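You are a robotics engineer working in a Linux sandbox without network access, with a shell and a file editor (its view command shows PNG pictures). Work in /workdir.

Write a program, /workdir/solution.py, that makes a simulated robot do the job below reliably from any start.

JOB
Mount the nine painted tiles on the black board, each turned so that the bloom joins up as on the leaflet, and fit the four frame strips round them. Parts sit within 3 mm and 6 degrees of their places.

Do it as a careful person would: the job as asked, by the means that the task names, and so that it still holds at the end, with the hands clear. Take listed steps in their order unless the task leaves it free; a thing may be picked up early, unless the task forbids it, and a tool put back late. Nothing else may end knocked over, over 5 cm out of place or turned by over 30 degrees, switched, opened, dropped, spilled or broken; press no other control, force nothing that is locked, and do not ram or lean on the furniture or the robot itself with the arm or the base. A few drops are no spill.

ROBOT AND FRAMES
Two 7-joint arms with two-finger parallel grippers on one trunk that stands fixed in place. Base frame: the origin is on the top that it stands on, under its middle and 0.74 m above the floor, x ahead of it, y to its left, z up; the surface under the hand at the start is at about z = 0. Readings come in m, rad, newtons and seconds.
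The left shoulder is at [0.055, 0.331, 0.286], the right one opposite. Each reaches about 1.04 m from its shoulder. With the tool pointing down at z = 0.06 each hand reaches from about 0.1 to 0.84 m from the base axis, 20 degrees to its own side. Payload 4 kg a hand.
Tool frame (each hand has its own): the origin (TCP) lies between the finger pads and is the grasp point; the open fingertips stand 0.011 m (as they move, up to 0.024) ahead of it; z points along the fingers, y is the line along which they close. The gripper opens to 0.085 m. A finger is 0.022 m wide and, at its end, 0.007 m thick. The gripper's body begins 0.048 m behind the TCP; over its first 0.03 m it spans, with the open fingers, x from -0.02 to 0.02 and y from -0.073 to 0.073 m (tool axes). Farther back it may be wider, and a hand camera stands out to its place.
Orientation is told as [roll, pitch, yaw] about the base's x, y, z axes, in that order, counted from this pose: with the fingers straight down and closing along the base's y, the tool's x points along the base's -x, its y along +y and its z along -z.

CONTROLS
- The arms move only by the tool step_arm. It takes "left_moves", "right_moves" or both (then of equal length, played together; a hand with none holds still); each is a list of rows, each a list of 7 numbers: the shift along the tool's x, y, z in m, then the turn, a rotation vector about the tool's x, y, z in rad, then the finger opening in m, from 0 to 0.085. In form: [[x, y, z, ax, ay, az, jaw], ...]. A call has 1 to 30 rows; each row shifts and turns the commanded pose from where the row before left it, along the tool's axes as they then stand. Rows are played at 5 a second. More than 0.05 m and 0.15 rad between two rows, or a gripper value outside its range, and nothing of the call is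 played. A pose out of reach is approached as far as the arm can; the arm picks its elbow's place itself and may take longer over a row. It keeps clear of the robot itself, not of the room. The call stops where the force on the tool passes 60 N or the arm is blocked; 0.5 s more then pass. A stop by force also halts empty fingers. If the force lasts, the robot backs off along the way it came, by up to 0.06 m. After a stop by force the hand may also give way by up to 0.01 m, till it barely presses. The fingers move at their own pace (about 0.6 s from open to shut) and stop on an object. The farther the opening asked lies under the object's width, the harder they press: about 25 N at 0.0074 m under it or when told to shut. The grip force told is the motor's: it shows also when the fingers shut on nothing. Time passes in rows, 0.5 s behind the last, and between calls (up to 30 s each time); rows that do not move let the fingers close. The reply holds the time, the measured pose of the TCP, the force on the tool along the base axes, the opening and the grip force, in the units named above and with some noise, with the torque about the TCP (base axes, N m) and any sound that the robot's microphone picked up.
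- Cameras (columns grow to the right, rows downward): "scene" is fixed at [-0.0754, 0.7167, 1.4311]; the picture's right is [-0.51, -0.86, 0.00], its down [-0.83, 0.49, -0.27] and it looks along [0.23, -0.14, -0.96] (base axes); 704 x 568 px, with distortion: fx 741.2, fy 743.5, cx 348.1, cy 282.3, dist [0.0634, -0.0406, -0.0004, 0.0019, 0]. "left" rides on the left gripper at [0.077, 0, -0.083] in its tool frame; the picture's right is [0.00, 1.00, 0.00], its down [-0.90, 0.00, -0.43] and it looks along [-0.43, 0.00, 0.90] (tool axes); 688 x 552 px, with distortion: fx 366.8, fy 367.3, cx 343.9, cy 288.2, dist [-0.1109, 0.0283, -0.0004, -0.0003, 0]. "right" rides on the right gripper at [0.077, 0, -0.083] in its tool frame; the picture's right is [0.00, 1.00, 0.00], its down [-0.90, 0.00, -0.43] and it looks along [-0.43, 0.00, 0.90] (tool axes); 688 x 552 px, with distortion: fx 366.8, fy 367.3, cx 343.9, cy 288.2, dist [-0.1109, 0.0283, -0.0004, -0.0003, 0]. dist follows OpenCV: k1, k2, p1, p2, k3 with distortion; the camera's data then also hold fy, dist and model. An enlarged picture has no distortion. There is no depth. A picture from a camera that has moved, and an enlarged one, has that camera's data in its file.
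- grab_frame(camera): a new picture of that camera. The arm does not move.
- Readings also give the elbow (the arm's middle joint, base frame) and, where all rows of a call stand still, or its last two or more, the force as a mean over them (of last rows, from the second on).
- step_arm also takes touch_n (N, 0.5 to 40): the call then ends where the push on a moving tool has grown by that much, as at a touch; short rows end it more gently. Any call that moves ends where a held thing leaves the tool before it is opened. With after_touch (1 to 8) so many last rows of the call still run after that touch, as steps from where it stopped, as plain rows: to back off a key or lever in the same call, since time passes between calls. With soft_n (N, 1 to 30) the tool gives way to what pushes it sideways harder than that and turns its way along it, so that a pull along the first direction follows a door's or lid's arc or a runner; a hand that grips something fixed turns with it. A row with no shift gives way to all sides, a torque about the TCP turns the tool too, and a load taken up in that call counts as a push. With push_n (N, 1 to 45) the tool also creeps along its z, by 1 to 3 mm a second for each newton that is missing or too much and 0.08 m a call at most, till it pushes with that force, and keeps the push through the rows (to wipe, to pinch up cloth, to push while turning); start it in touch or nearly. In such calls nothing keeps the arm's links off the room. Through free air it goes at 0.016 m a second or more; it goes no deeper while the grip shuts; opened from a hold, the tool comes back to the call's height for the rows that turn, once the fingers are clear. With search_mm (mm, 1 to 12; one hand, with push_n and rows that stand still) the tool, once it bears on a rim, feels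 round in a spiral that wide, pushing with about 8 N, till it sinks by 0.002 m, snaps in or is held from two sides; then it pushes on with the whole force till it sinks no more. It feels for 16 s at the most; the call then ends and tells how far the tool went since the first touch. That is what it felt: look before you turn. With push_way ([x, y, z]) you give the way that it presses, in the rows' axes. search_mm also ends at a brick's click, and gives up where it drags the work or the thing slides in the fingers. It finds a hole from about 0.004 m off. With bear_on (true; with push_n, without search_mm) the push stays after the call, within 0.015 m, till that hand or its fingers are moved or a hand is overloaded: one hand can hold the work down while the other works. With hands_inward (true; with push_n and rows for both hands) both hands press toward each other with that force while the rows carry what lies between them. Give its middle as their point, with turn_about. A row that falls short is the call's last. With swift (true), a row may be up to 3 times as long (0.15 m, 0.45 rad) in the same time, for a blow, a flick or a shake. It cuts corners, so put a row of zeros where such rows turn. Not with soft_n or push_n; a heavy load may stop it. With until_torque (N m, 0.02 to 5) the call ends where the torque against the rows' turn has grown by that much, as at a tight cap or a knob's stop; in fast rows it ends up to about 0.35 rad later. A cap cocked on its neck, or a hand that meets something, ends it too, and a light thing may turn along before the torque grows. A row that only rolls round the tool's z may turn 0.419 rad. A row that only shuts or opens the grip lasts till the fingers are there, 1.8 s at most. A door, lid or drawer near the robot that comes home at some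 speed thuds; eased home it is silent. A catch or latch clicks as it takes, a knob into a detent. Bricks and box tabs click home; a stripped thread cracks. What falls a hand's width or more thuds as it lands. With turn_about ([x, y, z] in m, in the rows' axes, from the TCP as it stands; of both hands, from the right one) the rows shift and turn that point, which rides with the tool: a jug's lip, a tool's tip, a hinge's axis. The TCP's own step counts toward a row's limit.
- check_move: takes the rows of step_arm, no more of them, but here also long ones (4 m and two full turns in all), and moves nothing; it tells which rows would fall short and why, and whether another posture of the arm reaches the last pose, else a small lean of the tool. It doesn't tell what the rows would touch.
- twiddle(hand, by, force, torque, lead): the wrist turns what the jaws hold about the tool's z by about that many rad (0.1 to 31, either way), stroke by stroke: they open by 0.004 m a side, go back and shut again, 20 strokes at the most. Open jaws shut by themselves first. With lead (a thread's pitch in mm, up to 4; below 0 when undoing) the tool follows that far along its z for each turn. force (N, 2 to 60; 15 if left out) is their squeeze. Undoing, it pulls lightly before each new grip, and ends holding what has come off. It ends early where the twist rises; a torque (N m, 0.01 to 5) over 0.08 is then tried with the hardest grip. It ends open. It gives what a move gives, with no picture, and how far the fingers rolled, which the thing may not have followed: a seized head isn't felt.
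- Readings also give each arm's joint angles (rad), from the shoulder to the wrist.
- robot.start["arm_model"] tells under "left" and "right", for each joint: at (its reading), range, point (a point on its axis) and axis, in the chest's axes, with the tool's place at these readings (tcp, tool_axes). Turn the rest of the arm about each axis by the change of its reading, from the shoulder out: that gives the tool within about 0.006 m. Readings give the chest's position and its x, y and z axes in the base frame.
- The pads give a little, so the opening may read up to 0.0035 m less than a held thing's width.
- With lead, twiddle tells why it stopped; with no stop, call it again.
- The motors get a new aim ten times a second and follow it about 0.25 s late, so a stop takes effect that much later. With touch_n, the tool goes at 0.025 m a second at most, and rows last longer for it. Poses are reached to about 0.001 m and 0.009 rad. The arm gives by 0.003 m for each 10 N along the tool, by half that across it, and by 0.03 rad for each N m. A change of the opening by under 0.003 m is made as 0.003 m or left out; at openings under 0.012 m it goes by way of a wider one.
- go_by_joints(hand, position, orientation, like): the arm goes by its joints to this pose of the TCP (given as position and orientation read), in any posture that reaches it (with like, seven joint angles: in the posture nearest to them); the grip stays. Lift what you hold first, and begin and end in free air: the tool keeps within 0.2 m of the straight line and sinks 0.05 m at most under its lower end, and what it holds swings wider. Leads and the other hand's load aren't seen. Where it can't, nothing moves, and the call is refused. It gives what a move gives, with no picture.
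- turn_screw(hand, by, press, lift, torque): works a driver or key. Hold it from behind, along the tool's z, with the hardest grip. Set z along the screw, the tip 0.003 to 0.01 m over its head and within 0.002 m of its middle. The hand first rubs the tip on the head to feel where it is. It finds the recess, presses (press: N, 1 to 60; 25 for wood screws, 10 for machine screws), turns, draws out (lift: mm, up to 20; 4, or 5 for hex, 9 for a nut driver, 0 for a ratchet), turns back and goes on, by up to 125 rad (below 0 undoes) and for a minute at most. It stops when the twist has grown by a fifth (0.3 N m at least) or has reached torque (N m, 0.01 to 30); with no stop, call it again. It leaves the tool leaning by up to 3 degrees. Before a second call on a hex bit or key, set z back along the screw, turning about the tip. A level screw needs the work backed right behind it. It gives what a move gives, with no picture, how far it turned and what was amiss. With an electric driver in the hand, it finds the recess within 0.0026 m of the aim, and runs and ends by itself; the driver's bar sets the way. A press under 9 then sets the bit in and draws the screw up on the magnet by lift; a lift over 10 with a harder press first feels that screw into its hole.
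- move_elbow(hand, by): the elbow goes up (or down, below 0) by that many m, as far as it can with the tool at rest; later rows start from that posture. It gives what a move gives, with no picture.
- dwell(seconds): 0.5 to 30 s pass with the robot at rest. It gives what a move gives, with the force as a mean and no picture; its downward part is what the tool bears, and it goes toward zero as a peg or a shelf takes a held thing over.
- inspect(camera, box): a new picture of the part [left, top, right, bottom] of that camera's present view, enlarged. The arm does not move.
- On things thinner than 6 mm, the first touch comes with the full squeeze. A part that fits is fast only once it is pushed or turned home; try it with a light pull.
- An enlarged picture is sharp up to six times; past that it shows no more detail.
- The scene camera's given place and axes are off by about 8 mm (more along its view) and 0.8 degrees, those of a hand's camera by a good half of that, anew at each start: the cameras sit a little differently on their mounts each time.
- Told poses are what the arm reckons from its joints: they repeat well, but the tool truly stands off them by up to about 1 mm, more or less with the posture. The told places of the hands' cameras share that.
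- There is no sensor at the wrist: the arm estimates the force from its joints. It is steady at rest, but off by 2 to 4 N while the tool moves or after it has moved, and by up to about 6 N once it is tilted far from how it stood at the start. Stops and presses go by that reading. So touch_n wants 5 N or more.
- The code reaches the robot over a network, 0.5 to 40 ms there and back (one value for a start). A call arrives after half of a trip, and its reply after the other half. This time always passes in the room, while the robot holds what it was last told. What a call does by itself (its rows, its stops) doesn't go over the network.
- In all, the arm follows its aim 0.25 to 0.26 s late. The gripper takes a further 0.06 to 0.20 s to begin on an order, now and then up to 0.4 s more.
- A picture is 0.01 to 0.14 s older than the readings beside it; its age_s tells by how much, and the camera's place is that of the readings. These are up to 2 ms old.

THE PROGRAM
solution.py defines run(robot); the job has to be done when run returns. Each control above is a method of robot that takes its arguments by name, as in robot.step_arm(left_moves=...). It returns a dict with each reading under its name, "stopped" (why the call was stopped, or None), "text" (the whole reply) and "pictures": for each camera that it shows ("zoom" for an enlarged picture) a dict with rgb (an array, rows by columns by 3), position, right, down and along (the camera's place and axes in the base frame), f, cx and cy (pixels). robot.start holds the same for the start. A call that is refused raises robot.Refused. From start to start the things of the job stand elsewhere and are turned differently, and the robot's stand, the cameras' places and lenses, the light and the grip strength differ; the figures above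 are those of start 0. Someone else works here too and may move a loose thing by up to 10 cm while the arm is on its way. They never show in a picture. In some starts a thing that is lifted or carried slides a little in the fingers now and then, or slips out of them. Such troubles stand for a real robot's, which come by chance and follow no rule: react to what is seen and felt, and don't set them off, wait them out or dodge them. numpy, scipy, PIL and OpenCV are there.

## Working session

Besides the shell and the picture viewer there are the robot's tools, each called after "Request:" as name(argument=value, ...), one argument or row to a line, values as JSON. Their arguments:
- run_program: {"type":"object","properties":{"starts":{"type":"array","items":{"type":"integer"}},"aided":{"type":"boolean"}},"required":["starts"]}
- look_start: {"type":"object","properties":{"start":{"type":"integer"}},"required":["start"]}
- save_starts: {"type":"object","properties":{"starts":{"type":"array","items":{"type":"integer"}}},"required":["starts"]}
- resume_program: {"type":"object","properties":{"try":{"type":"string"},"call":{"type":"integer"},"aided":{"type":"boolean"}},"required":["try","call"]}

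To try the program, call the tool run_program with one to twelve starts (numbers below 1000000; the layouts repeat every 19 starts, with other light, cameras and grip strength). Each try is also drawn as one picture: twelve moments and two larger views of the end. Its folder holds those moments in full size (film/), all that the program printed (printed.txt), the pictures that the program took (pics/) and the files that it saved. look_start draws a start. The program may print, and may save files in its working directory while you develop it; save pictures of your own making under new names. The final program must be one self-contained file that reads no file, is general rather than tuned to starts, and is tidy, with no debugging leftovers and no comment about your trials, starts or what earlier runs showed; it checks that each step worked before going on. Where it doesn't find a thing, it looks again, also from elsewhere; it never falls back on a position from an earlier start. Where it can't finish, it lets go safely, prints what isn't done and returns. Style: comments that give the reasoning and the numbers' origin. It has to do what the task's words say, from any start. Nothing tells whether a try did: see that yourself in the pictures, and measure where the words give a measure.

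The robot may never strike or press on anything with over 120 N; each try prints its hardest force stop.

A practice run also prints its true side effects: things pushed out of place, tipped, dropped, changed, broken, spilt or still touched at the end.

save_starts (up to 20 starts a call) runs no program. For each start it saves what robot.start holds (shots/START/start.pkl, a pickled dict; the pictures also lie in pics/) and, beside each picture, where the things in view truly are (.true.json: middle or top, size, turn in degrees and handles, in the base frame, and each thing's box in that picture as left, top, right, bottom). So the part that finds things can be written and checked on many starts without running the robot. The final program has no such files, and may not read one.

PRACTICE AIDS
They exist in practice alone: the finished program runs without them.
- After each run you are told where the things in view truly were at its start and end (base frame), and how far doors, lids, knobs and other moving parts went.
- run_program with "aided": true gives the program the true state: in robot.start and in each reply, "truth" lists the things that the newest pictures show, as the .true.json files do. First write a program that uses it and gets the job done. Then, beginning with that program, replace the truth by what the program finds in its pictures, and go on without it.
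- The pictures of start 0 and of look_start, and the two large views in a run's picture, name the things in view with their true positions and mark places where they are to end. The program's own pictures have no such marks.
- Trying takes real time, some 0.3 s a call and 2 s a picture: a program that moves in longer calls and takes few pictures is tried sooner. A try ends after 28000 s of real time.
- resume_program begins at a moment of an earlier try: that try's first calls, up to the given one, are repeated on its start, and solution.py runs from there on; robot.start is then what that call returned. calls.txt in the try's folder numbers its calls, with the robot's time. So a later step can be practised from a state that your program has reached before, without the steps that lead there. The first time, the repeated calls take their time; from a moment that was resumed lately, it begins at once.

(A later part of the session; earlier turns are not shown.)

```bash
cd /workdir && cat src/a_head.py && cat src/d_world.py
```

```text
"""Mounts the nine bloom tiles on the black board and fits the four frame strips round them.

1. Both hands sweep the table with their cameras, find the board and the parts, and read the
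   leaflet's view FROM ABOVE, which gives each tile's painting, place and turn.
2. A hand calibrates its camera on the board before it touches anything.
3. The tiles, then the strips, are moved one by one. Each move is planned clear of all that is
   known; the part is measured again before the grasp, in the fingers, and on the board.
4. A part that slips, is moved or is not found seated is looked for from several sides and counts
   as loose again. If it has toppled, it is first set upright on a free spot of the table.
5. At the end all parts are measured on the board once more, and the hands go aside.

Lengths are in m and angles in rad. A pose is a 4 x 4 matrix in the base frame, or the six
numbers x, y, z, yaw, pitch, roll.
"""
import functools
import itertools
from dataclasses import dataclass, replace

import cv2
import numpy as np
from scipy.spatial.transform import Rotation

QUARTER = np.pi / 2

# The kit, as measured with the hand cameras.
BOARD, BOARD_TOP = 0.244, 0.013
PITCH, PEG, PEG_TOP, PEG_CHAMFER = 0.066, 0.024, 0.0225, 0.0025
DOWEL_ALONG, DOWEL_OUT, DOWEL_RADIUS, DOWEL_TOP = 0.070, 0.113, 0.003, 0.035
TILE, SOCKET = np.array([0.052, 0.052, 0.020]), 0.0255
STRIP = np.array([0.242, 0.018, 0.022])
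HOLE_RADIUS = 0.0038
CELLS = [(column * PITCH, row * PITCH) for row in (1, 0, -1) for column in (-1, 0, 1)]

# The leaflet is an A3 card that leans back; its view FROM ABOVE is a square low on its right.
CARD_WIDTH, CARD_LENGTH, CARD_LEAN = 0.42, 0.30, np.radians(30)
PANEL, PANEL_HEIGHT, PANEL_RIGHT = 0.103, 0.060, 0.101

# The clock face of the kit next door lies on a rest and can overhang a strip.
DISC_RADIUS, DISC_BOTTOM, DISC_TOP, REST = 0.09, 0.045, 0.051, 0.075


# ---------------------------------------------------------------- geometry

def rigid(x=0.0, y=0.0, z=0.0, yaw=0.0, pitch=0.0, roll=0.0):
    (cy, cp, cr), (sy, sp, sr) = np.cos([yaw, pitch, roll]), np.sin([yaw, pitch, roll])
    return np.array([[cy * cp, cy * sp * sr - sy * cr, cy * sp * cr + sy * sr, x],
                     [sy * cp, sy * sp * sr + cy * cr, sy * sp * cr - cy * sr, y],
                     [-sp, cp * sr, cp * cr, z],
                     [0.0, 0.0, 0.0, 1.0]])


def numbers(pose):
    """The inverse of rigid()."""
    return np.r_[pose[:3, 3], np.arctan2(pose[1, 0], pose[0, 0]),
                 -np.arcsin(np.clip(pose[2, 0], -1, 1)), np.arctan2(pose[2, 1], pose[2, 2])]


def inverse(pose):
    return np.linalg.inv(pose)


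def apply(pose, points):
    return np.asarray(points) @ pose[:3, :3].T + pose[:3, 3]


def apart(a, b):
    """The distance and the angle between two poses."""
    cosine = (np.trace(a[:3, :3].T @ b[:3, :3]) - 1) / 2
    return np.linalg.norm(a[:3, 3] - b[:3, 3]), np.arccos(np.clip(cosine, -1, 1))


def nearest_turn(angle, to, period=2 * np.pi):
    """The angle plus as many periods as bring it closest to another."""
    return angle + period * np.round((to - angle) / period)


def corners(low, high):
    return np.array(list(itertools.product(*zip(low, high))))


def square(side, *heights):
    half = side / 2
    return np.array([(x, y, z) for x in (-half, half) for y in (-half, half) for z in heights])


def circle(radius, *heights, count=16):
    turns = np.linspace(0, 2 * np.pi, count, endpoint=False)
    return np.array([(radius * np.cos(t), radius * np.sin(t), z) for t in turns for z in heights])


def lattice(low, high, spacing):
    """Points that fill a box, its faces included."""
    axes = [np.linspace(a, b, int(np.ceil((b - a) / spacing)) + 1) for a, b in zip(low, high)]
    return np.stack(np.meshgrid(*axes), -1).reshape(-1, len(axes))


# The board's frame lies on the table under its middle, x and y as right and up on the leaflet.
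# A part's frame is at its middle: a tile's axes are the board's once it is mounted, and a
# strip's y points to its long side. Each solid below is the convex hull of its points.
SLAB = square(BOARD, 0, BOARD_TOP)
PEGS = [np.r_[square(PEG, BOARD_TOP, PEG_TOP - PEG_CHAMFER), square(PEG - 2 * PEG_CHAMFER, PEG_TOP)]
        + (x, y, 0) for x, y in CELLS]
DOWELS = [apply(rigid(yaw=k * QUARTER) @ rigid(x, DOWEL_OUT), circle(DOWEL_RADIUS, BOARD_TOP, DOWEL_TOP - 0.0005))
          for k in range(4) for x in (-DOWEL_ALONG, DOWEL_ALONG)]
TILE_BODY = corners(-TILE / 2, TILE / 2)
STRIP_BODY = np.array([(x - np.sign(x) * STRIP[1] * (y < 0), y, z) for x, y, z in corners(-STRIP / 2, STRIP / 2)])
HOLES = [circle(HOLE_RADIUS, 0) + (x, 0, 0) for x in (-DOWEL_ALONG, DOWEL_ALONG)]
TILE_PLACES = [rigid(x, y, BOARD_TOP + TILE[2] / 2) for x, y in CELLS]
STRIP_PLACES = [rigid(yaw=k * QUARTER) @ rigid(0, DOWEL_OUT, BOARD_TOP + STRIP[2] / 2) for k in range(4)]


# ---------------------------------------------------------------- the hand's shape

DOWN = np.diag([-1.0, 1.0, -1.0, 1.0])  # the tool's axes at orientation [0, 0, 0]
OPEN = 0.085
MOUNT = rigid(0.077, 0, -0.083, QUARTER, 0, np.radians(-25.5))  # the camera's told place in the tool's frame
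THIN_END = 0.006  # a finger is its bare pad only over this last length


def fingertip(opening):
    """How far the tips stand ahead of the TCP: they swing on 57 mm links, from 11 to 24.5 mm."""
    return np.sqrt(0.0571 ** 2 - (opening / 2 - 0.0055) ** 2) - 0.0325


def finger_boxes(opening):
    """Pad, backing and knuckle of both fingers: (low, high) in the tool frame."""
    y, tip = opening / 2, fingertip(opening)
    finger = [((-0.011, y, tip - 0.038), (0.011, y + 0.0065, tip)),
              ((-0.008, y, tip - 0.038), (0.008, y + 0.0135, tip - THIN_END)),
              ((-0.020, y, tip - 0.062), (0.020, y + 0.035, tip - 0.038))]
    return finger + [((a[0], -b[1], a[2]), (b[0], -a[1], b[2])) for a, b in finger]


WRIST_BOXES = [((-0.020, -0.074, -0.095), (0.020, 0.074, -0.048)),  # palm
               ((-0.040, -0.045, -0.350), (0.040, 0.045, -0.085)),  # body and wrist
               ((0.035, -0.018, -0.135), (0.100, 0.018, -0.083)),  # camera on its stalk
               ((0.035, -0.047, -0.180), (0.080, 0.047, -0.135)),  # housing behind the camera
               ((-0.060, -0.016, -0.130), (-0.035, 0.016, -0.088))]  # box opposite the camera


# ---------------------------------------------------------------- what is known of the table

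TILE_FACE = lattice((-0.022, -0.022, 0), (0.022, 0.022, 0), 0.008)
HALF_TURN = rigid(yaw=np.pi)
LEVELS = (0, 0.012, 0.024, 0.036)  # a fallen part lies on the table, the board, its pegs or what is mounted


@dataclass(eq=False)
class Part:
    """What tiles and strips have in common.

    Each kind gives its body, its guide (the height of the peg or dowels that it goes on), its sockets
    (the openings in its underside), its forms (the ways to lie that look much alike), its measure,
    and the poses above a grasp that the hand comes down through.
    """

    name: str
    places: list  # where on the board it may go
    pose: np.ndarray = None  # None while it is not known
    place: int = None  # which of its places it has been seen seated in
    toppled: int = 0  # quarter turns away from upright, a tile's about y and a strip's about x; its pose's z stays up
    sure: bool = False  # whether its pose is better known than one more picture could tell
    heading: tuple = (0, 0, 0)  # its x axis when it was last measured or held
    mishaps: tuple = ()  # the moves that went wrong with it
    put_off: int = 0  # how often no move was found for it
    searches: int = 0  # how often the whole table was searched for it

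    @property
    def is_tile(self):
        return isinstance(self, Tile)

    @property
    def size(self):
        return np.ptp(self.body, axis=0)

    @property
    def width(self):
        return self.size[1]

    @property
    def lies_low(self):
        """Whether it lies flat on the table, rather than on other things."""
        return self.pose[2, 3] < self.size[2] / 2 + 0.003

    def crowds(self, other):
        """Whether it lies within an open finger's reach, 6 cm, of another part's middle."""
        return (abs(apply(inverse(self.pose), other.pose[:3, 3])) < self.size / 2 + 0.06).all()

    def held_by(self, tool, grasp):
        self.pose = tool @ inverse(grasp)
        self.heading = self.pose[:3, 0]

    def on_level(self, view, level):
        """Its pose, moved along a picture's line of sight till it lies on a level."""
        middle = view.at_height(view.project(self.pose[None, :3, 3]), level + self.size[2] / 2)[0]
        return rigid(*middle, *numbers(self.pose)[3:])

    def locate(self, views, covers, fallen):
        """(quality, a copy of it) as some pictures show it near its pose; quality 0 if it is not there.

        A fallen part may lie on any level and lean in any way. Any other has kept its height.
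        """
        found, views = [(0, self)], [view for view in views if self.is_shown(view)]
        for bonus, form in self.forms(fallen) if views else []:
            for start in [form.on_level(views[0], level) for level in LEVELS] if fallen else [form.pose]:
                quality, pose = form.measure(views, start, FREE if fallen else FLAT, covers)
                sunk, rolled_over = pose[2, 3] < form.size[2] / 2 - 0.006, pose[2, 2] < 0.65
                if not (sunk or rolled_over):
                    found.append((quality * bonus, replace(form, pose=pose)))
        return max(found, key=lambda entry: entry[0])

    def grasp_in(self, view, grasp):
        """A grasp as a picture of the held part shows it now.

        Between the pads a part can only slide, and turn by some degrees about the line along which they close.
        """
        across = abs(grasp[1, 1]) > 0.5
        spread = (0.01, 0.001, 0.01, 0.01, 0.05, 0.01) if across else (0.001, 0.01, 0.01, 0.01, 0.01, 0.05)
        for down, along in itertools.product((0, 0.005, 0.01), (0, 0.006, -0.006)):
            guess = rigid(z=-down) @ view.tool @ rigid(along) @ inverse(grasp)
            quality, pose = self.measure([view], guess, spread, ())
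            if quality:
                return inverse(pose) @ view.tool
        return grasp


@dataclass(eq=False)
class Tile(Part):
    painting: np.ndarray = None

    guide, sockets = PEG_TOP - BOARD_TOP, [(0, 0, -TILE[2] / 2)]

    @property
    def body(self):
        return apply(rigid(pitch=self.toppled * QUARTER), TILE_BODY)

    def above(self, tool, by):
        return raised(tool, by)

    def forms(self, fallen):
        return [(1, self)]

    def laid(self, pose):
        """A copy of it in a pose whose z may point up, aside or down."""
        pose = pose @ rigid(pitch=self.toppled * QUARTER)
        toppled = round(np.arccos(np.clip(pose[2, 2], -1, 1)) / QUARTER)
        poses = [pose @ rigid(yaw=k * QUARTER, pitch=-toppled * QUARTER) for k in range(4)]
        return replace(self, toppled=toppled, pose=max(poses, key=lambda upright: upright[2, 2]))

    @property
    def face(self):
        """The side that it is told by: the painting, or else the underside."""
        return rigid(pitch=self.toppled * QUARTER + np.pi * bool(self.toppled)) @ TILE_TOP

    def is_shown(self, view):
        face = self.pose @ self.face
        camera = apply(inverse(face), view.pose[:3, 3])
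        return camera[2] > 0.3 * np.linalg.norm(camera) and view.shows(apply(face, TILE_FACE)) > 0.9

    def measure(self, views, pose, spread, covers):
        """(quality, pose) from some pictures, starting at a guess; quality 0 if it is not there."""
        if self.toppled:
            outlines = [(name, [apply(self.face, square(side, 0))])
                        for name, side in (("light wood", TILE[0]), ("socket", SOCKET))]
            pose, seen, fits = fit_pose(views, outlines, pose, spread, WIDE, covers)
            match = np.prod(fits / np.maximum(seen, (20, 10)))
            return match * (match > 0.8), pose  # other wood reaches 0.7
        pose, match = fit_painting(views, self.painting, pose, spread)
        # Other things match by up to 0.4. The finest lines are lost from afar, and between pictures.
        close = len(views) == 1 and apart(views[0].pose, pose)[0] < 0.35
        return match * (match > (0.7 if close else 0.55)), pose


class Strip(Part):
    guide, sockets = DOWEL_TOP - BOARD_TOP, [(x, 0, -STRIP[2] / 2) for x in (-DOWEL_ALONG, DOWEL_ALONG)]

    @property
    def body(self):
        return apply(rigid(roll=self.toppled * QUARTER), STRIP_BODY)

    def above(self, tool, by):
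        """The hand comes in along its fingers, so that leaning ones can slip under an overhang."""
        return tool @ rigid(z=by / tool[2, 2])

    def forms(self, fallen):
        """(bonus, form). Only the mitres tell which way round it lies, and a frame hides them.

        On its side it looks the same both ways round, so it is taken to have kept its heading.
        """
        kept, turned = sorted((self.pose, self.pose @ HALF_TURN), key=lambda pose: -pose[:3, 0] @ self.heading)
        forms = [(1.02, replace(self, pose=kept, toppled=0))]
        if fallen or self.lies_low:
            forms += [(1, replace(self, pose=turned, toppled=0))]
        return forms + [(1, replace(self, pose=kept, toppled=side)) for side in (1, -1) if fallen]

    def is_shown(self, view):
        return view.shows(apply(self.pose, lattice(-STRIP / 2, STRIP / 2, 0.03))) > 0.2

    def measure(self, views, pose, spread, covers):
        """As for a tile. "tan" also shows a side in deep shade, but it spreads over the black board."""
        if len(views) == 1:  # which hardly tells the roll
            return self.fit(views, "warm", pose, (*spread[:5], min(spread[5], 0.03)), covers)
        return max((self.fit(views, channel, pose @ rigid(roll=roll), spread, covers)
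                    for channel in ("warm", "tan") for roll in (0, 0.5, -0.5)), key=lambda entry: entry[0])

    def fit(self, views, channel, pose, spread, covers):
        """The holes prove its place along its length; a toppled strip has none on top."""
        outlines = [(channel, [self.body]), ("dark", [hole + (0, 0, self.size[2] / 2) for hole in HOLES])]
        for _ in range(3):
            pose, seen, fits = fit_pose(views, outlines, pose, spread, WIDE, covers)
            outline, holes = fits / np.maximum(seen, (65, 12))  # a hole has 16 points; too little in view is no proof
            if outline < 0.6:
                break
            if outline * holes > 0.45:  # other wood reaches 0.35
                return fits.sum() * (not self.toppled), pose
            slid = self.slid(views[0], pose, covers)
            if apart(slid, pose)[0] < 0.005:
                return fits[0] * bool(self.toppled and outline > 0.75 and seen[1] >= 8), pose
            pose = slid
        return 0, pose

    def slid(self, view, pose, covers):
        """A pose, shifted along the strip's length to where it best covers the oak in view."""
        top = pose @ rigid(z=self.size[2] / 2)
        along, shifts = np.arange(-0.22, 0.22, 0.001), np.arange(-0.08, 0.08, 0.001)
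        line = view.project(apply(top, np.outer(along, (1, 0, 0))))[None]
        oak = (sample(view.channel("warm"), line)[0] / 0.4 - 1).clip(-1, 1)
        ends = apply(inverse(top), view.at_height(view.project(apply(pose, self.body)), top[2, 3]))[:, 0]
        x = along - shifts[:, None]
        wood = (x > ends.min()) & (x < ends.max()) & (abs(abs(x) - DOWEL_ALONG) >= HOLE_RADIUS * (not self.toppled))
        covered = wood @ (oak * sample(view.without(*covers), line, nearest=True)[0])
        return pose @ rigid(shifts[(covered - abs(shifts)).argmax()])


def overlap(a, b):
    """The share of one part that another covers from above, less the 3 mm that each pose may be off."""
    outlines = [cv2.convexHull(np.float32(apply(part.pose, part.body - 0.003 * np.sign(part.body))[:, :2]) * 1000)
                for part in (a, b)]
    return cv2.intersectConvexConvex(*outlines)[0] / cv2.contourArea(outlines[0])


def is_same(a, b):
    """Whether two sightings are of one part, as two could not fill the same space."""
    return a.is_tile == b.is_tile and overlap(a, b) > 0.2 and abs(a.pose[2, 3] - b.pose[2, 3]) < 0.012


class Obstacles:
    """Things in the way, as balls: rows of x, y, z and radius."""

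    FAR = 0.02  # wider gaps than this need not be told apart

    def __init__(self, clouds):
        self.balls = np.concatenate([np.c_[points, np.full(len(points), radius)] for points, radius in clouds])

    def gap(self, pose, boxes):
        low, high = np.transpose(boxes, (1, 0, 2))
        local, radii = (self.balls[:, :3] - pose[:3, 3]) @ pose[:3, :3], self.balls[:, 3:]
        near = ((local > low.min(0) - radii - self.FAR) & (local < high.max(0) + radii + self.FAR)).all(1)
        out = np.maximum(low - local[near, None], local[near, None] - high)
        gaps = np.linalg.norm(out.clip(0), axis=2) + out.max(2).clip(None, 0) - radii[near]
        return gaps.min(initial=self.FAR)

    def room(self, tool, opening, held=None):
        """How far the hand is from everything, the table included. held: (size, pose in the tool's frame)."""
        fingers = finger_boxes(opening)
        low, high = np.transpose(fingers + WRIST_BOXES, (1, 0, 2))
        lowest = tool[2, 3] + np.minimum(low * tool[2, :3], high * tool[2, :3]).sum(1).min()
        room = min(lowest, self.gap(tool, fingers), self.gap(tool, WRIST_BOXES) - 0.003)  # the wrist is known less well
        return room if held is None else min(room, self.gap(tool @ held[1], [(-held[0] / 2, held[0] / 2)]))


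class World:
    def __init__(self, arms):
        self.posts = [(*arm.base, 0.055) for arm in arms] + [(0, 0, 0.06)]  # the arms' columns and the mast
        self.board = self.panel = self.disc = self.bloom = self.table = None
        self.parts = []

    def learn(self, bloom):
        self.bloom = bloom
        self.parts = [Tile(f"the tile for row {k // 3 + 1}, column {k % 3 + 1}", [TILE_PLACES[k]], painting=painting)
                      for k, painting in enumerate(bloom.paintings)]
        self.parts += [Strip(f"frame strip {k + 1}", STRIP_PLACES) for k in range(4)]

    def others(self, part=None):
        return [other for other in self.parts if other is not part and other.pose is not None]

    def loose(self):
        return [part for part in self.parts if part.place is None]

    def map_table(self):
        """Lists the spots that are surely on the table: those that lie among the things seen on it."""
        solids = [apply(part.pose, part.body) for part in self.others()] + [apply(self.board, SLAB)]
        known = np.concatenate(solids)[:, :2]
        hull = cv2.convexHull(np.float32(known))
        self.table = [spot for spot in lattice(known.min(0), known.max(0), 0.025)
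                      if cv2.pointPolygonTest(hull, spot.tolist(), True) > 0.03]

    def free_places(self, part):
        taken = [other.place for other in self.others(part) if other.places is part.places]
        return [k for k in range(len(part.places)) if k not in taken]

    def covers(self, part=None, fallen=False):
        """The solids that may hide something in a picture, but for one part. What falls lies over the mounted tiles."""
        solids = [apply(other.pose, other.body) for other in self.others(part)
                  if not (fallen and other.is_tile and other.place is not None)]
        if self.disc is not None:
            solids.append(apply(self.disc, circle(DISC_RADIUS + 0.002, DISC_BOTTOM, DISC_TOP)))
        return solids

    def obstacles(self, part=None):
        clouds = [(lattice((x, y, 0), (x, y, 0.32), 0.02), radius) for x, y, radius in self.posts]
        clouds += [(apply(other.pose, lattice(-other.size / 2, other.size / 2, 0.005)), 0)
                   for other in self.others(part)]
        card = lattice((-CARD_WIDTH / 2, -0.07, 0), (CARD_WIDTH / 2, CARD_LENGTH - 0.06, 0), 0.015)
        if self.panel is not None:
            clouds.append((apply(self.panel, card - (PANEL_RIGHT, 0, 0)), 0.012))
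        if self.board is not None:
            clouds += [(apply(self.board, lattice(solid.min(0), solid.max(0), 0.006)), 0) for solid in [SLAB] + PEGS]
            clouds += [(apply(self.board, solid), 0) for solid in DOWELS]
        if self.disc is not None:
            face = np.concatenate([circle(radius, (DISC_BOTTOM + DISC_TOP) / 2, count=int(1000 * radius) + 1)
                                   for radius in np.arange(0, DISC_RADIUS, 0.0058)])
            rest = lattice((-REST / 2, -REST / 2, 0), (REST / 2, REST / 2, DISC_BOTTOM), 0.008)
            beyond = rigid(0.22, -0.225, yaw=-QUARTER) @ PANEL_ON_CARD  # that kit's leaflet stands behind it
            spot = rigid(*self.disc[:2, 3])
            clouds += [(apply(spot, face), 0.006), (apply(spot, rest), 0.005), (apply(spot @ beyond, card), 0.012)]
        return Obstacles(clouds)

    def set_board(self, pose):
        self.board = pose
        for part in self.parts:
            if part.place is not None:
                part.pose = pose @ part.places[part.place]

    def board_outlines(self):
        """The board's outlines that are still bare; inside a full frame, the frame's instead."""
        mounted = [(part.size, inverse(part.places[part.place])) for part in self.parts if part.place is not None]
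        pegs, dowels = ([solid for solid in solids
                         if not any((abs(apply(into, solid.mean(0))) < size / 2).all() for size, into in mounted)]
                        for solids in (PEGS, DOWELS))
        groups = [("dark", [SLAB]), ("warm", pegs), ("warm", dowels)]
        return [group for group in groups if group[1]] if dowels else [("warm", [square(BOARD, BOARD_TOP, DOWEL_TOP)])]

    def measure_board(self, view, reaches=NARROW):
        """Brings the board up to date; False if the picture shows that it is not there."""
        outlines = self.board_outlines()
        pose, seen, fits = fit_pose([view], outlines, self.board, (0.003, 0.003, 0, 0.0015, 0, 0), reaches,
                                    self.covers() if len(outlines) > 1 else ())
        if fits.sum() >= max(14, 0.55 * seen.sum()):  # a dowel alone has 16 points or more
            self.set_board(pose)
            return True
        return seen.sum() < 25

    def find_board(self, views):
        """Looks for the board anywhere, and keeps the turn that it had, or that of the leaflet."""
        found = []
        for view in views:
            for score, guess in board_guesses(view):
                if score > 0.2:
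                    pose, seen, fits = fit_pose([view], BOARD_OUTLINES, guess, FLAT, WIDE)
                    if fits[0] >= max(40, 0.5 * seen[0]):
                        found.append((score, pose))
        if not found:
            return False
        x, y, _, yaw, _, _ = numbers(max(found, key=lambda entry: entry[0])[1])
        before = self.panel if self.board is None else self.board
        self.set_board(rigid(x, y, 0, nearest_turn(yaw, numbers(before)[3], QUARTER)))
        return True

    def find_disc(self, views):
        self.disc = max(map(find_disc, views), key=lambda entry: entry[0])[1]

    def guesses(self, view, tiles, strips, fallen):
        """(a part as it might lie, the parts that it may be) for all in a picture that looks like some parts."""
        for likeness, number, pose in self.bloom.guesses(view) if tiles else []:
            if likeness > 0.4 and (tile := self.parts[number]) in tiles:
                yield replace(tile, pose=pose, toppled=0), [tile]
        for pose in underside_guesses(view) if tiles and fallen else []:
            if (tile := replace(tiles[0], toppled=0).laid(pose)).toppled:
                yield tile, tiles
        for score, pose in strip_guesses(view) if strips else []:
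            if score > 0.2:
                yield replace(strips[0], pose=raised(pose, STRIP[2] / 2), toppled=0), strips

    def find_parts(self, views, wanted, fallen):
        """Looks for some parts anywhere in some pictures; the surest sightings claim their spots first."""
        for part in wanted:
            part.pose, part.place, part.sure = None, None, False
        tiles, strips = [part for part in wanted if part.is_tile], [part for part in wanted if not part.is_tile]
        found, covers = [], self.covers(fallen=fallen)
        for view in views:
            for guess, parts in self.guesses(view, tiles, strips, fallen):
                quality, seen = guess.locate([view], covers, fallen)
                if quality:
                    found.append(((bool(seen.toppled), not view.arm.calibrated, -quality), seen, parts))
        for _, seen, parts in sorted(found, key=lambda entry: entry[0]):
            part = next((part for part in parts if part.pose is None), None)
            if part and not any(is_same(seen, other) for other in self.others()):
                part.pose, part.toppled = seen.pose, seen.toppled

    def track(self, views, part, fallen=False):
        """Measures a part again where it was; False if it is not seen there."""
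        quality, seen = part.locate(views, self.covers(part, fallen), fallen)
        part.pose, part.toppled, part.heading = seen.pose, seen.toppled, seen.pose[:3, 0]
        return bool(quality)

    def check_seat(self, part):
        """Notes the place that a part is seated in, if any: within four fifths of the job's limits."""
        part.place = None
        for k in [] if part.toppled else self.free_places(part):
            x, y, z, yaw, pitch, roll = numbers(inverse(self.board @ part.places[k]) @ part.pose)
            if np.hypot(x, y) < 0.0024 and abs(z) < 0.003 and abs(yaw) < 0.084 and np.hypot(pitch, roll) < 0.09:
                part.place = k
        return part.place is not None
```

```bash
cd /workdir && cat src/f_job.py && cat src/c_arm.py
```

```text
# ---------------------------------------------------------------- the job

def attempt(action, *arguments):
    """Whether an action ran to its end; if not, prints why. A fit that breaks down is a trouble like any other."""
    try:
        action(*arguments)
    except (Trouble, ValueError, cv2.error) as trouble:
        print("Trouble:", trouble)
        return False
    return True


class Job:
    def __init__(self, robot):
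        self.robot = robot
        self.arms = [Arm(robot, "right"), Arm(robot, "left")]
        self.world = World(self.arms)
        self.busy = None  # the arm that is out over the table
        self.move = None  # the move that is under way, or that was broken off
        self.over = False
        self.turns = itertools.cycle((0, 0.35, -0.25, 0.15))  # each sweep looks from other bearings than the last

    def go(self, arm, tool):
        """Takes an empty hand to a pose if there is a way; above the leaflet's top while that is not found."""
        obstacles, level = self.world.obstacles(), HIGH if self.world.panel is None else LOW
        if not arm.reaches(tool) or obstacles.room(tool, OPEN) < 0.01:
            return False
        path = find_way(arm, obstacles, arm.at, tool, OPEN, level)
        if not path or not arm.can_follow(path):
            return False
        arm.jaw = OPEN
        return attempt(arm.follow, path, 0.04)

    def park(self, arm):
        """Takes a hand aside; by the joints if its wrist has flipped or it finds no other way."""
        if not arm.flipped and self.go(arm, arm.outpost(0.95, 0.44)):
            return True
        if not self.go(arm, arm.outpost(arm.side * arm.bearing(arm.at), 0.44, yaw=arm.at[3])):
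            arm.rise(max(HIGH - arm.at[2], 0))
        return any(map(arm.unwind, (0.95, 1.3, 0.6, 0.2))) or self.go(arm, arm.outpost(0.95, 0.44))

    def turn_to(self, arm):
        """Only one arm at a time is out over the table."""
        if self.busy not in (None, arm) and not self.park(self.busy):
            raise Trouble(f"the {self.busy.name} arm found no way aside")
        self.busy = arm

    def sweep(self):
        """Pictures of the whole table from high up."""
        views, turn = [], next(self.turns)
        for arm, bearings in zip(self.arms, ((0.7, -0.1, -0.8), (1.5, 0.7, -0.1, -0.9))):
            self.turn_to(arm)
            for bearing in bearings:
                for radius, pitch in ((0.37, 0.35), (0.5, 0)):
                    if self.go(arm, arm.outpost(bearing + turn, radius, pitch)):
                        views.append(arm.look())
        return views

    def survey(self):
        """Finds the leaflet, the board and the clock face; returns the pictures."""
        world, views = self.world, []
        for arm in self.arms:
            self.park(arm)
        for _ in range(4):
            views += self.sweep()
            panels = [(view, panel) for view in views if (panel := find_panel(view)) is not None]
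            if panels:
                world.panel = min(panels, key=lambda entry: apart(entry[0].pose, entry[1])[0])[1]
                if world.find_board(views):
                    world.find_disc(views)
                    return views
        raise Trouble("the leaflet or the board was not found")

    def calibrate(self, arm, sweep):
        """Finds the camera's true place on the hand from pictures of the board taken all round.

        The sweep's pictures are taken from other places, which tells a turn of the camera from one of the board.
        """
        world = self.world
        face = apply(world.board, lattice(SLAB.min(0), SLAB.max(0), 0.04))
        views = [view for view in sweep if view.arm is arm and view.shows(face) > 0.5]
        self.turn_to(arm)
        middle = apply(world.board, (0, 0, BOARD_TOP))
        bearing = np.arctan2(*(middle[:2] - arm.base)[::-1])
        for turn in np.linspace(0.4, 2 * np.pi - 0.4, 6):
            if any(self.go(arm, arm.viewpoint(middle, 0.3, bearing + arm.side * turn, pitch))
                   for pitch in (0.3, 0, 0.55, -0.25)):
                views.append(arm.look())
        if len(views) < 3:
            return
        board = world.board

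        def locate(view, x):
            return inverse(view.told @ rigid(*x[:6])) @ board @ rigid(*x[6:])

        spread = [0.005] * 3 + [0.01] * 3 + [0.01, 0.01, 0.001, 0.03, 0, 0]
        x, seen, fits = fit_outlines(views, BOARD_OUTLINES, locate, spread, (0.012, *WIDE))
        if fits.sum() > 0.6 * seen.sum():
            arm.correction, arm.calibrated = rigid(*x[:6]), True
            world.set_board(board @ rigid(*x[6:]))

    def read_leaflet(self):
        """Cuts the nine paintings out of an enlarged picture of the view FROM ABOVE."""
        world = self.world
        for turn, pitch, arm in itertools.product((0, 0.5, -0.5, 0.9, -0.9), (-0.35, -0.1), self.arms[::-1]):
            tool = arm.viewpoint(world.panel[:3, 3], 0.3, numbers(world.panel)[3] + QUARTER + turn, pitch)
            if not (arm.calibrated and arm.reaches(tool)):
                continue
            self.turn_to(arm)
            panel = find_panel(view := arm.look()) if self.go(arm, tool) else None
            if panel is None:
                continue
            zoom = arm.look_closely(view, apply(panel, 1.2 * PANEL_CORNERS))
            spread = (0.005,) * 3 + (0.05,) * 3
            panel, seen, fits = fit_pose([zoom], [("no blue", [PANEL_CORNERS])], panel, spread, NARROW)
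            if fits[0] > 0.8 * seen[0]:
                world.panel = panel
                world.learn(Bloom(zoom, panel))
                return
        raise Trouble("the leaflet could not be read")

    def ready_arms(self):
        return sorted((arm for arm in self.arms if arm.calibrated), key=lambda arm: arm is not self.busy)

    def look_at(self, point, distance, pitches=(0.2, 0.5, -0.1, 0.75)):
        """Pictures of a point from one side after another, each taken when it is asked for."""
        for arm in self.ready_arms():
            for yaw in arm.at[3] + np.array([0, 1.5, -1.5, 3.0]):
                tools = [arm.viewpoint(point, distance, yaw, pitch) for pitch in pitches]
                if any(map(arm.reaches, tools)):
                    self.turn_to(arm)
                    if any(self.go(arm, tool) for tool in tools):
                        yield arm.look()

    def hunt(self, part):
        """Looks for a part round where it was last known: from above, then aslant for a tile on its edge.

        One picture leaves its height in doubt, so it is then measured from all sides at once.
        """
        world, near = self.world, np.r_[part.pose[:2, 3], 0.01]
        for view in itertools.chain(self.look_at(near, 0.3), self.look_at(near, 0.3, (-0.4, -0.2))):
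            world.find_parts([view], [part], fallen=True)
            if part.pose is not None:
                views = [view, *itertools.islice(self.look_at(part.pose[:3, 3], 0.28, (0, 0.2, 0.5, 0.75)), 4)]
                part.sure = world.track(views, part, fallen=True)
                if part.sure:
                    world.check_seat(part)
                    return
        part.pose = part.place = None

    def search(self, parts):
        """Looks for some parts on the whole table."""
        for part in parts:
            part.searches += 1
        self.world.find_parts(self.sweep(), parts, fallen=True)
        for part in parts:
            if part.pose is not None:
                self.hunt(part)

    def check_board(self, mounted=()):
        """Makes sure of the board's pose, and of the seats of some parts."""
        world = self.world
        for view in self.look_at(apply(world.board, (0, 0, BOARD_TOP)), 0.32):
            if not (world.measure_board(view) or world.find_board([view]) and world.measure_board(view, WIDE)):
                continue
            mounted = [part for part in mounted if not (world.track([view], part) and world.check_seat(part))]
            if not mounted:
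                return
        for part in mounted:
            self.hunt(part)

    def pick(self, move):
        """Takes a part up; False if the look before the grasp calls for another plan."""
        world, arm, part = self.world, move.arm, move.part
        arm.jaw = move.opening
        arm.follow(move.approach, 0.04)
        view, expected = arm.look(), part.pose
        if not (part.sure or world.track([view], part)):
            self.hunt(part)
            return False
        for other in world.others(part):
            if other.place is None and not other.sure and apart(other.pose, part.pose)[0] < 0.12:
                world.track([view], other)
        tool, (distance, angle) = part.pose @ move.grasp, apart(part.pose, expected)
        if distance > 0.008 or angle > 0.1 or world.obstacles(part).room(tool, move.opening) < 0.002:
            return False
        part.sure = False
        arm.settle(part.above(tool, 0.022))
        if arm.lower_to(tool):
            raise Trouble(f"a finger touched something beside {part.name}")
        move.grasp = centred(inverse(part.pose) @ arm.tool)
        arm.set_jaw(part.width - 0.012)  # far enough under the width for the full squeeze
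        if not arm.holds(part.width):
            arm.set_jaw(move.opening)
            raise Trouble(f"the jaws did not close on {part.name}")
        move.origin, shift = rigid(*(move.lift[1] - move.lift[0])[:3, 3]) @ part.pose, arm.aim[:3] - expected[:3, 3]
        arm.follow([np.r_[pose[:3, 3] + shift, arm.aim[3:]] for pose in move.lift], 0.01)
        return True

    def in_hand(self, move):
        """Takes a picture and measures how the part sits in the fingers now; returns the picture."""
        part, view = move.part, move.arm.look()
        if not move.arm.holds(part.width):
            raise Trouble(f"{part.name} has left the fingers")
        if not part.toppled:  # which shows neither holes nor ends from here
            move.grasp = part.grasp_in(view, move.grasp)
        part.held_by(view.tool, move.grasp)
        return view

    def carry(self, move):
        """Takes the held part to its goal's hover pose, and looks at it there."""
        arm, obstacles = move.arm, self.world.obstacles(move.part)
        path = carry_way(arm, obstacles, move.part, move.grasp, arm.at, move.goal @ move.hover)
        if not path:
            raise Trouble(f"there is no clear way for {move.part.name}")
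        arm.follow(path)
        return self.in_hand(move)

    def has_entered(self, move, early):
        """Whether the held part is far enough down its peg or both its dowels to be let go."""
        part = move.part
        self.in_hand(move)
        return apply(part.pose, part.sockets)[:, 2].max() < BOARD_TOP + max(early + 0.002, 0.55 * part.guide)

    def seat(self, move):
        """Lowers a part onto its peg or dowels, as far as the fingers may go."""
        world, arm, part = self.world, move.arm, move.part
        for _ in range(3):
            if not world.measure_board(self.carry(move)):
                raise Trouble("the board is not where it was")
            move.goal = world.board @ part.places[move.place]
            seated = move.goal @ move.grasp
            early = early_release(world.obstacles(part), part, seated)
            if early > 0.75 * part.guide:
                raise Trouble(f"the fingers have no room to mount {part.name}")
            arm.follow([arm.six(raised(seated, CARRY - BOARD_TOP), arm.at)], 0.012)
            arm.settle(raised(seated, part.guide + 0.003))
            release = raised(seated, early)
            touched = arm.lower_to(release)
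            if self.has_entered(move, early):
                return
            if touched:
                arm.feel()
                arm.rise(max(release[2, 3] - arm.at[2], 0))
                if self.has_entered(move, early):
                    return
            arm.rise(part.guide)
        raise Trouble(f"{part.name} would not go down into its place")

    def set_down(self, move):
        """Lowers a part onto a free spot, till it surely touches."""
        self.carry(move)
        tool = move.goal @ move.grasp
        move.arm.settle(raised(tool, 0.025))
        move.arm.lower_to(raised(tool, -0.003))

    def tip_over(self, move):
        """Lets a strip that stands on its edge lean on the lower finger, and draws that finger from under it."""
        arm = move.arm
        arm.set_jaw(move.part.width + 0.003)
        arm.follow([arm.six(nudged(arm.tool, move.goal), arm.at)], 0.004)

    def let_go(self, arm):
        arm.set_jaw(min(arm.opening + RELEASE, OPEN))
        arm.rise(LOOK)

    def review(self, move):
        """Looks at where a part that was let go has come to lie."""
        world, part = self.world, move.part
        move.arm.set_jaw(OPEN)
        view, part.pose = move.arm.look(), move.goal
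        if move.place is not None:
            world.measure_board(view)
        if not part.toppled and world.track([view], part) and (move.place is None or world.check_seat(part)):
            return
        if part.is_tile and (tile := part.laid(move.goal)).toppled == 1:
            # On its edge it shows too little from above; the jaws will tell whether it is there.
            part.pose, part.toppled, part.sure = tile.pose, 1, True
        else:
            self.hunt(part)

    def carry_out(self, move):
        self.move = move
        if self.pick(move):
            self.in_hand(move)
            if move.place is None:
                self.set_down(move)
            else:
                self.seat(move)
            if on_edge(move.goal):
                self.tip_over(move)
            self.let_go(move.arm)
            self.review(move)
        self.move = None

    def empty_hand(self):
        """After a move was broken off: puts back what the hand still holds, and lifts the hand clear."""
        move, arm, part = self.move, self.move.arm, self.move.part
        placed = False
        if move.origin is not None and arm.holds(part.width):
            move.goal, move.hover = move.origin, rigid(z=CARRY)
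            lowest = apply(arm.tool @ inverse(move.grasp), part.body)[:, 2].min()
            placed = attempt(arm.rise, max(0, CARRY - lowest)) and attempt(self.set_down, move)
        if arm.grips and not placed and arm.at[2] > TILE[2] + 0.004:
            arm.lower_to(raised(arm.tool, TILE[2] / 2 - arm.at[2]))
        if move.origin is not None:
            part.held_by(arm.tool, move.grasp)
            move.origin = None
        if arm.grips:
            self.let_go(arm)
        arm.rise(max(0, LOW - arm.at[2]))

    def recover(self):
        """Empties the hand, and looks at what has become of the part and the board."""
        move = self.move
        self.empty_hand()
        move.part.mishaps, self.move = (*move.part.mishaps, move), None
        if move.part.pose is not None:
            self.hunt(move.part)
        self.check_board()

    def next_move(self):
        """Tiles go before strips, as on the leaflet; a detour over the table is the last choice."""
        for arm in self.arms:
            if arm.flipped:
                self.turn_to(arm)
                self.park(arm)
        loose = self.world.loose()
        known = [part for part in loose if part.pose is not None]
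        due = [part for part in known if part.is_tile == loose[0].is_tile]
        due.sort(key=lambda part: len(part.mishaps) + part.put_off + 3 * part.lies_low)  # what lies on top goes first
        in_the_way = [part for part in known if part not in due and any(map(part.crowds, due))]
        for part, onto_board in [(part, True) for part in due] + [(part, False) for part in due + in_the_way]:
            if move := plan(self.world, part, self.ready_arms(), onto_board, self.turn_to):
                return move
            part.put_off += 1
        return None

    def prepare(self):
        world = self.world
        views = self.survey()
        for arm in self.arms[::-1]:
            self.calibrate(arm, views)
        self.read_leaflet()
        world.find_disc(views)
        world.find_parts(views, world.parts, fallen=False)
        world.map_table()

    def step(self):
        """Does the next thing, or notes that there is nothing more to do."""
        world, loose = self.world, self.world.loose()
        if self.move:
            self.recover()
        elif lost := [part for part in loose if part.pose is None and not part.searches]:
            self.search(lost)  # before a hand can run into them
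        elif not loose:
            self.check_board(world.parts)
            self.over = not world.loose()
        elif move := self.next_move():
            self.carry_out(move)
        elif min(part.searches for part in loose) < 3:
            self.search(loose)
        else:
            self.over = True

    def finish(self):
        if self.move:
            self.empty_hand()
        for arm in self.arms:
            self.park(arm)


def run(robot):
    job = Job(robot)
    if any(attempt(job.prepare) for _ in range(2)):
        for _ in range(50):  # the 13 parts take 14 steps if all goes well
            if not job.over:
                attempt(job.step)
    attempt(job.finish)
    if not job.world.parts:
        print("Not done: nothing is mounted, as the kit was not found.")
    for part in job.world.loose():
        print("Not done:", part.name, "is not mounted.")
# ---------------------------------------------------------------- the arms

HIGH = 0.33  # at this height a hand passes over the leaflet, the tallest thing on the table
LOW = 0.12  # and at this one over all else


class Trouble(Exception):
    """A step did not work out; the hand has to let go and look again."""


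def raised(pose, by):
    return rigid(z=by) @ pose


def subdivided(path, shift, turn):
    """The poses (six numbers) that follow a path's first one in steps of at most shift and turn."""
    steps = []
    for a, b in zip(path, path[1:]):
        count = int(np.ceil(max(np.linalg.norm((b - a)[:3]) / shift, abs(b - a)[3:].sum() / turn, 1e-6)))
        steps += [a + (b - a) * (k + 1) / count for k in range(count)]
    return steps


def tool_pose(six):
    return rigid(*six) @ DOWN


class Arm:
    """One arm with its hand and camera. Its paths are lists of six numbers, with the yaw unwound."""

    UPPER, FORE, HAND, SHOULDER = 0.42, 0.314, 0.309, 0.286  # link lengths and height in arm_model

    def __init__(self, robot, name):
        self.robot, self.name, self.side = robot, name, 1 if name == "left" else -1
        self.base = np.array(robot.start["arm_model"][name]["point"][0][:2])
        self.jaw, self.correction, self.calibrated = OPEN, np.eye(4), False
        self.lens, self.offset = robot.start["pictures"][name], np.zeros(3)
        self.read(robot.start)
        self.align(View(self.lens, self), 1)
        self.aim = self.at  # the pose that the arm has been told to hold; rows start from there

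    def read(self, reply):
        self.joints, self.opening = reply[self.name + "_joint angles"], reply[self.name + "_opening"]
        self.at = np.r_[reply[self.name + "_position"] + self.offset, reply[self.name + "_orientation"][::-1]]
        # The wrist's two rolls add up to zero when the camera is on the side away from the arm's base.
        twist = self.joints[4] + self.joints[6]
        self.at[3] = nearest_turn(self.at[3], self.bearing(self.at) + np.pi - self.side * twist)

    @property
    def tool(self):
        return tool_pose(self.at)

    @property
    def flipped(self):
        """Whether the shoulder or the wrist is bent the other way, which leaves the joints little range."""
        return min(self.joints[1], self.joints[5]) < 0

    def align(self, view, share):
        """The TCP's readings stand off the camera's by a steady 1 mm or so; the camera's count."""
        change = share * (view.tool[:3, 3] - self.at[:3])
        self.offset, self.at = self.offset + change, self.at + np.r_[change, 0, 0, 0]

    def ask(self, control, **arguments):
        try:
            return control(**arguments)
        except self.robot.Refused as refusal:
            self.aim = self.at
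            raise Trouble(f"the {self.name} arm refused: {refusal}") from refusal

    def look(self):
        view = View(self.ask(self.robot.grab_frame, camera=self.name)["pictures"][self.name], self)
        self.align(view, 0.2)
        return view

    def look_closely(self, view, points):
        """An enlarged picture of some points that the last picture shows."""
        pixels = view.project(points) - view.centre + (self.lens["cx"], self.lens["cy"])
        box = [int(value) for value in (*pixels.min(0), *pixels.max(0))]
        return View(self.ask(self.robot.inspect, camera=self.name, box=box)["pictures"]["zoom"], self)

    def wrist(self, tool):
        return apply(tool, (0, 0, -self.HAND)) - (*self.base, self.SHOULDER)

    def bearing(self, six):
        x, y, _ = self.wrist(tool_pose(six))
        return np.arctan2(y, x)

    def six(self, tool, near=None):
        """A pose's numbers, with the yaw next to another pose's or else within the last joint's range."""
        six = numbers(tool @ DOWN)
        six[3] = nearest_turn(six[3], self.bearing(six) + np.pi if near is None else near[3])
        return six

    def ease(self, tool):
        """How well a pose suits the arm with its elbow up: about the angle that is left to the nearest limit.

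        The limits lie a little inside the joints' ranges. They also rule out the two postures where the
        arm would flip over: an upright upper arm, and a tool that leans outward as far as the forearm.
        """
        wrist = self.wrist(tool)
        span, out = np.linalg.norm(wrist), np.hypot(*wrist[:2])
        lift = np.arccos(np.clip((self.UPPER ** 2 + span ** 2 - self.FORE ** 2) / (2 * self.UPPER * span), -1, 1))
        rise = np.arctan2(wrist[2], out) + lift
        # Directions in the arm's upright plane, as outward + i upward.
        forearm = (complex(out, wrist[2]) - self.UPPER * np.exp(1j * rise)) / self.FORE
        bend = forearm * complex(tool[:2, 2] @ wrist[:2] / out, -tool[2, 2])
        return min(4 * (span - 0.255), 10 * (0.715 - span), QUARTER - 0.1 - rise,
                   bend.real - np.cos(1.95), bend.imag - 0.1)

    def reaches(self, tool):
        return self.ease(tool) > 0

    def outpost(self, bearing, radius, pitch=0.0, yaw=None):
        """A high pose at a bearing toward the arm's own side; without a yaw, the camera looks nearly outward."""
        bearing *= self.side
        x, y = self.base + radius * np.array([np.cos(bearing), np.sin(bearing)])
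        return tool_pose((x, y, HIGH, bearing + self.side * 0.35 if yaw is None else yaw, pitch, 0))

    def viewpoint(self, point, distance, yaw, pitch):
        """The pose that shows a point in the middle of the picture's part above the fingers."""
        turned = tool_pose((0, 0, 0, yaw, pitch, 0))
        return rigid(*(point - apply(turned @ MOUNT, (0, -0.15 * distance, distance)))) @ turned

    def ways(self, start, end, level):
        """Paths between two poses that keep above a level: straight, or swinging round the base."""
        first, last = start.copy(), end.copy()
        first[2], last[2] = max(start[2], level), max(end[2], level)
        yield [start, first, last, end]
        spokes = [complex(*(pose[:2] - self.base)) for pose in (first, last)]
        for radius in (None, 0.40, 0.33, 0.50):
            count = int(abs(np.angle(spokes[1]) - np.angle(spokes[0])) / 0.4) + 2
            swing = np.linspace(first, last, count)
            arc = (radius or np.linspace(*np.abs(spokes), count)) * np.exp(1j * np.linspace(*np.angle(spokes), count))
            swing[:, :2] = self.base + np.c_[arc.real, arc.imag]
            yield [start, first, *swing, last, end]

    def rows(self, path, shift, turn):
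        tools = [tool_pose(six) for six in [self.aim] + subdivided([self.aim, *path], shift, turn)]
        steps = [inverse(a) @ b for a, b in zip(tools, tools[1:])]
        return [[*step[:3, 3].tolist(), *Rotation.from_matrix(step[:3, :3]).as_rotvec().tolist(), float(self.jaw)]
                for step in steps]

    def can_follow(self, path):
        """Asks the robot about a path, or about as much of it as check_move takes (30 rows, 4 m, two turns)."""
        rows = np.array([row for row in self.rows(path, 1.0, 1.5) if np.abs(row[:6]).max() > 1e-5][:30]).reshape(-1, 7)
        used = np.cumsum(np.linalg.norm(rows[:, :6].reshape(-1, 2, 3), axis=2), axis=0)
        rows = rows[(used < (3.9, 12.0)).all(1)].tolist()
        return not rows or "fall short" not in self.ask(self.robot.check_move, **{self.name + "_moves": rows})["text"]

    def play(self, path, shift=0.03, rest=1, **options):
        """Plays a path and some rows at rest; tells why they were stopped, if they were."""
        rows = self.rows(path, shift, 0.13) + [[0] * 6 + [float(self.jaw)]] * rest
        for first in range(0, len(rows), 30):
            reply = self.ask(self.robot.step_arm, **{self.name + "_moves": rows[first:first + 30]}, **options)
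            self.read(reply)
            if reply["stopped"]:
                self.aim = self.at
                return reply["stopped"]
        self.aim = path[-1] if path else self.aim
        return None

    def follow(self, path, shift=0.03):
        """Moves through free air and comes to rest, so that a picture taken next is sharp."""
        stopped = self.play(path, shift)
        for _ in range(3):
            if not stopped and apart(self.tool, tool_pose(self.aim))[0] > 0.002:
                stopped = self.play([])  # a swinging elbow holds the tool back for a while
        distance, angle = apart(self.tool, tool_pose(path[-1]))
        if stopped or distance > 0.008 or angle > 0.05:
            self.aim = self.at
            raise Trouble(f"the {self.name} arm did not arrive: {stopped or 'it fell short'}")
        # The joints stick by about 0.4 mm and 4 mrad at random. A larger error means that the aim is
        # not known, as after a stop; making up for a smaller one in full would only rock the tool.
        error = self.at - self.aim
        self.aim = self.aim + error * np.where(abs(error) > [0.0015] * 3 + [0.006] * 3, 1, [0.5] * 3 + [0] * 3)

    def unwind(self, bearing):
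        """Goes to an outpost by the joints, into the plain posture; False if the robot finds no way."""
        six = self.six(self.outpost(bearing, 0.44))
        try:
            self.read(self.robot.go_by_joints(hand=self.name, position=six[:3].tolist(),
                                              orientation=[0, 0, float(nearest_turn(six[3], 0))],
                                              like=[-bearing, 0.25, 0, 1.5, 0, 1.3, np.pi - 0.35]))
        except self.robot.Refused:
            return False
        self.aim = self.at
        return True

    def settle(self, tool):
        """Comes down onto a pose in short steps, each of which makes up for the last one's error."""
        for z in (0.009, 0.006, 0.003, 0):
            self.follow([self.six(raised(tool, z), self.at)], 0.012)

    def lower_to(self, tool):
        """Creeps down to a pose, and tells if it stopped at a touch; 8 N is twice the force reading's drift."""
        return self.play([self.six(tool, self.at)], 0.005, rest=0, touch_n=8)

    def feel(self):
        """Feels round in a spiral for the hole or peg that the held part has missed, and presses it home."""
        self.play([], rest=2, push_n=8, search_mm=3, push_way=(-self.tool[2, :3]).tolist())
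        self.aim = self.at

    def rise(self, by):
        self.follow([self.at + (0, 0, by, 0, 0, 0)], 0.012)

    @property
    def grips(self):
        """Whether something keeps the jaws from closing as far as they were told."""
        return self.opening > self.jaw + 0.004

    def holds(self, width):
        """Whether that is a part of this width; the pads give by up to 3.5 mm."""
        return self.grips and abs(self.opening - width) <= 0.0035

    def set_jaw(self, opening):
        self.jaw = opening
        self.play([], rest=2)
```

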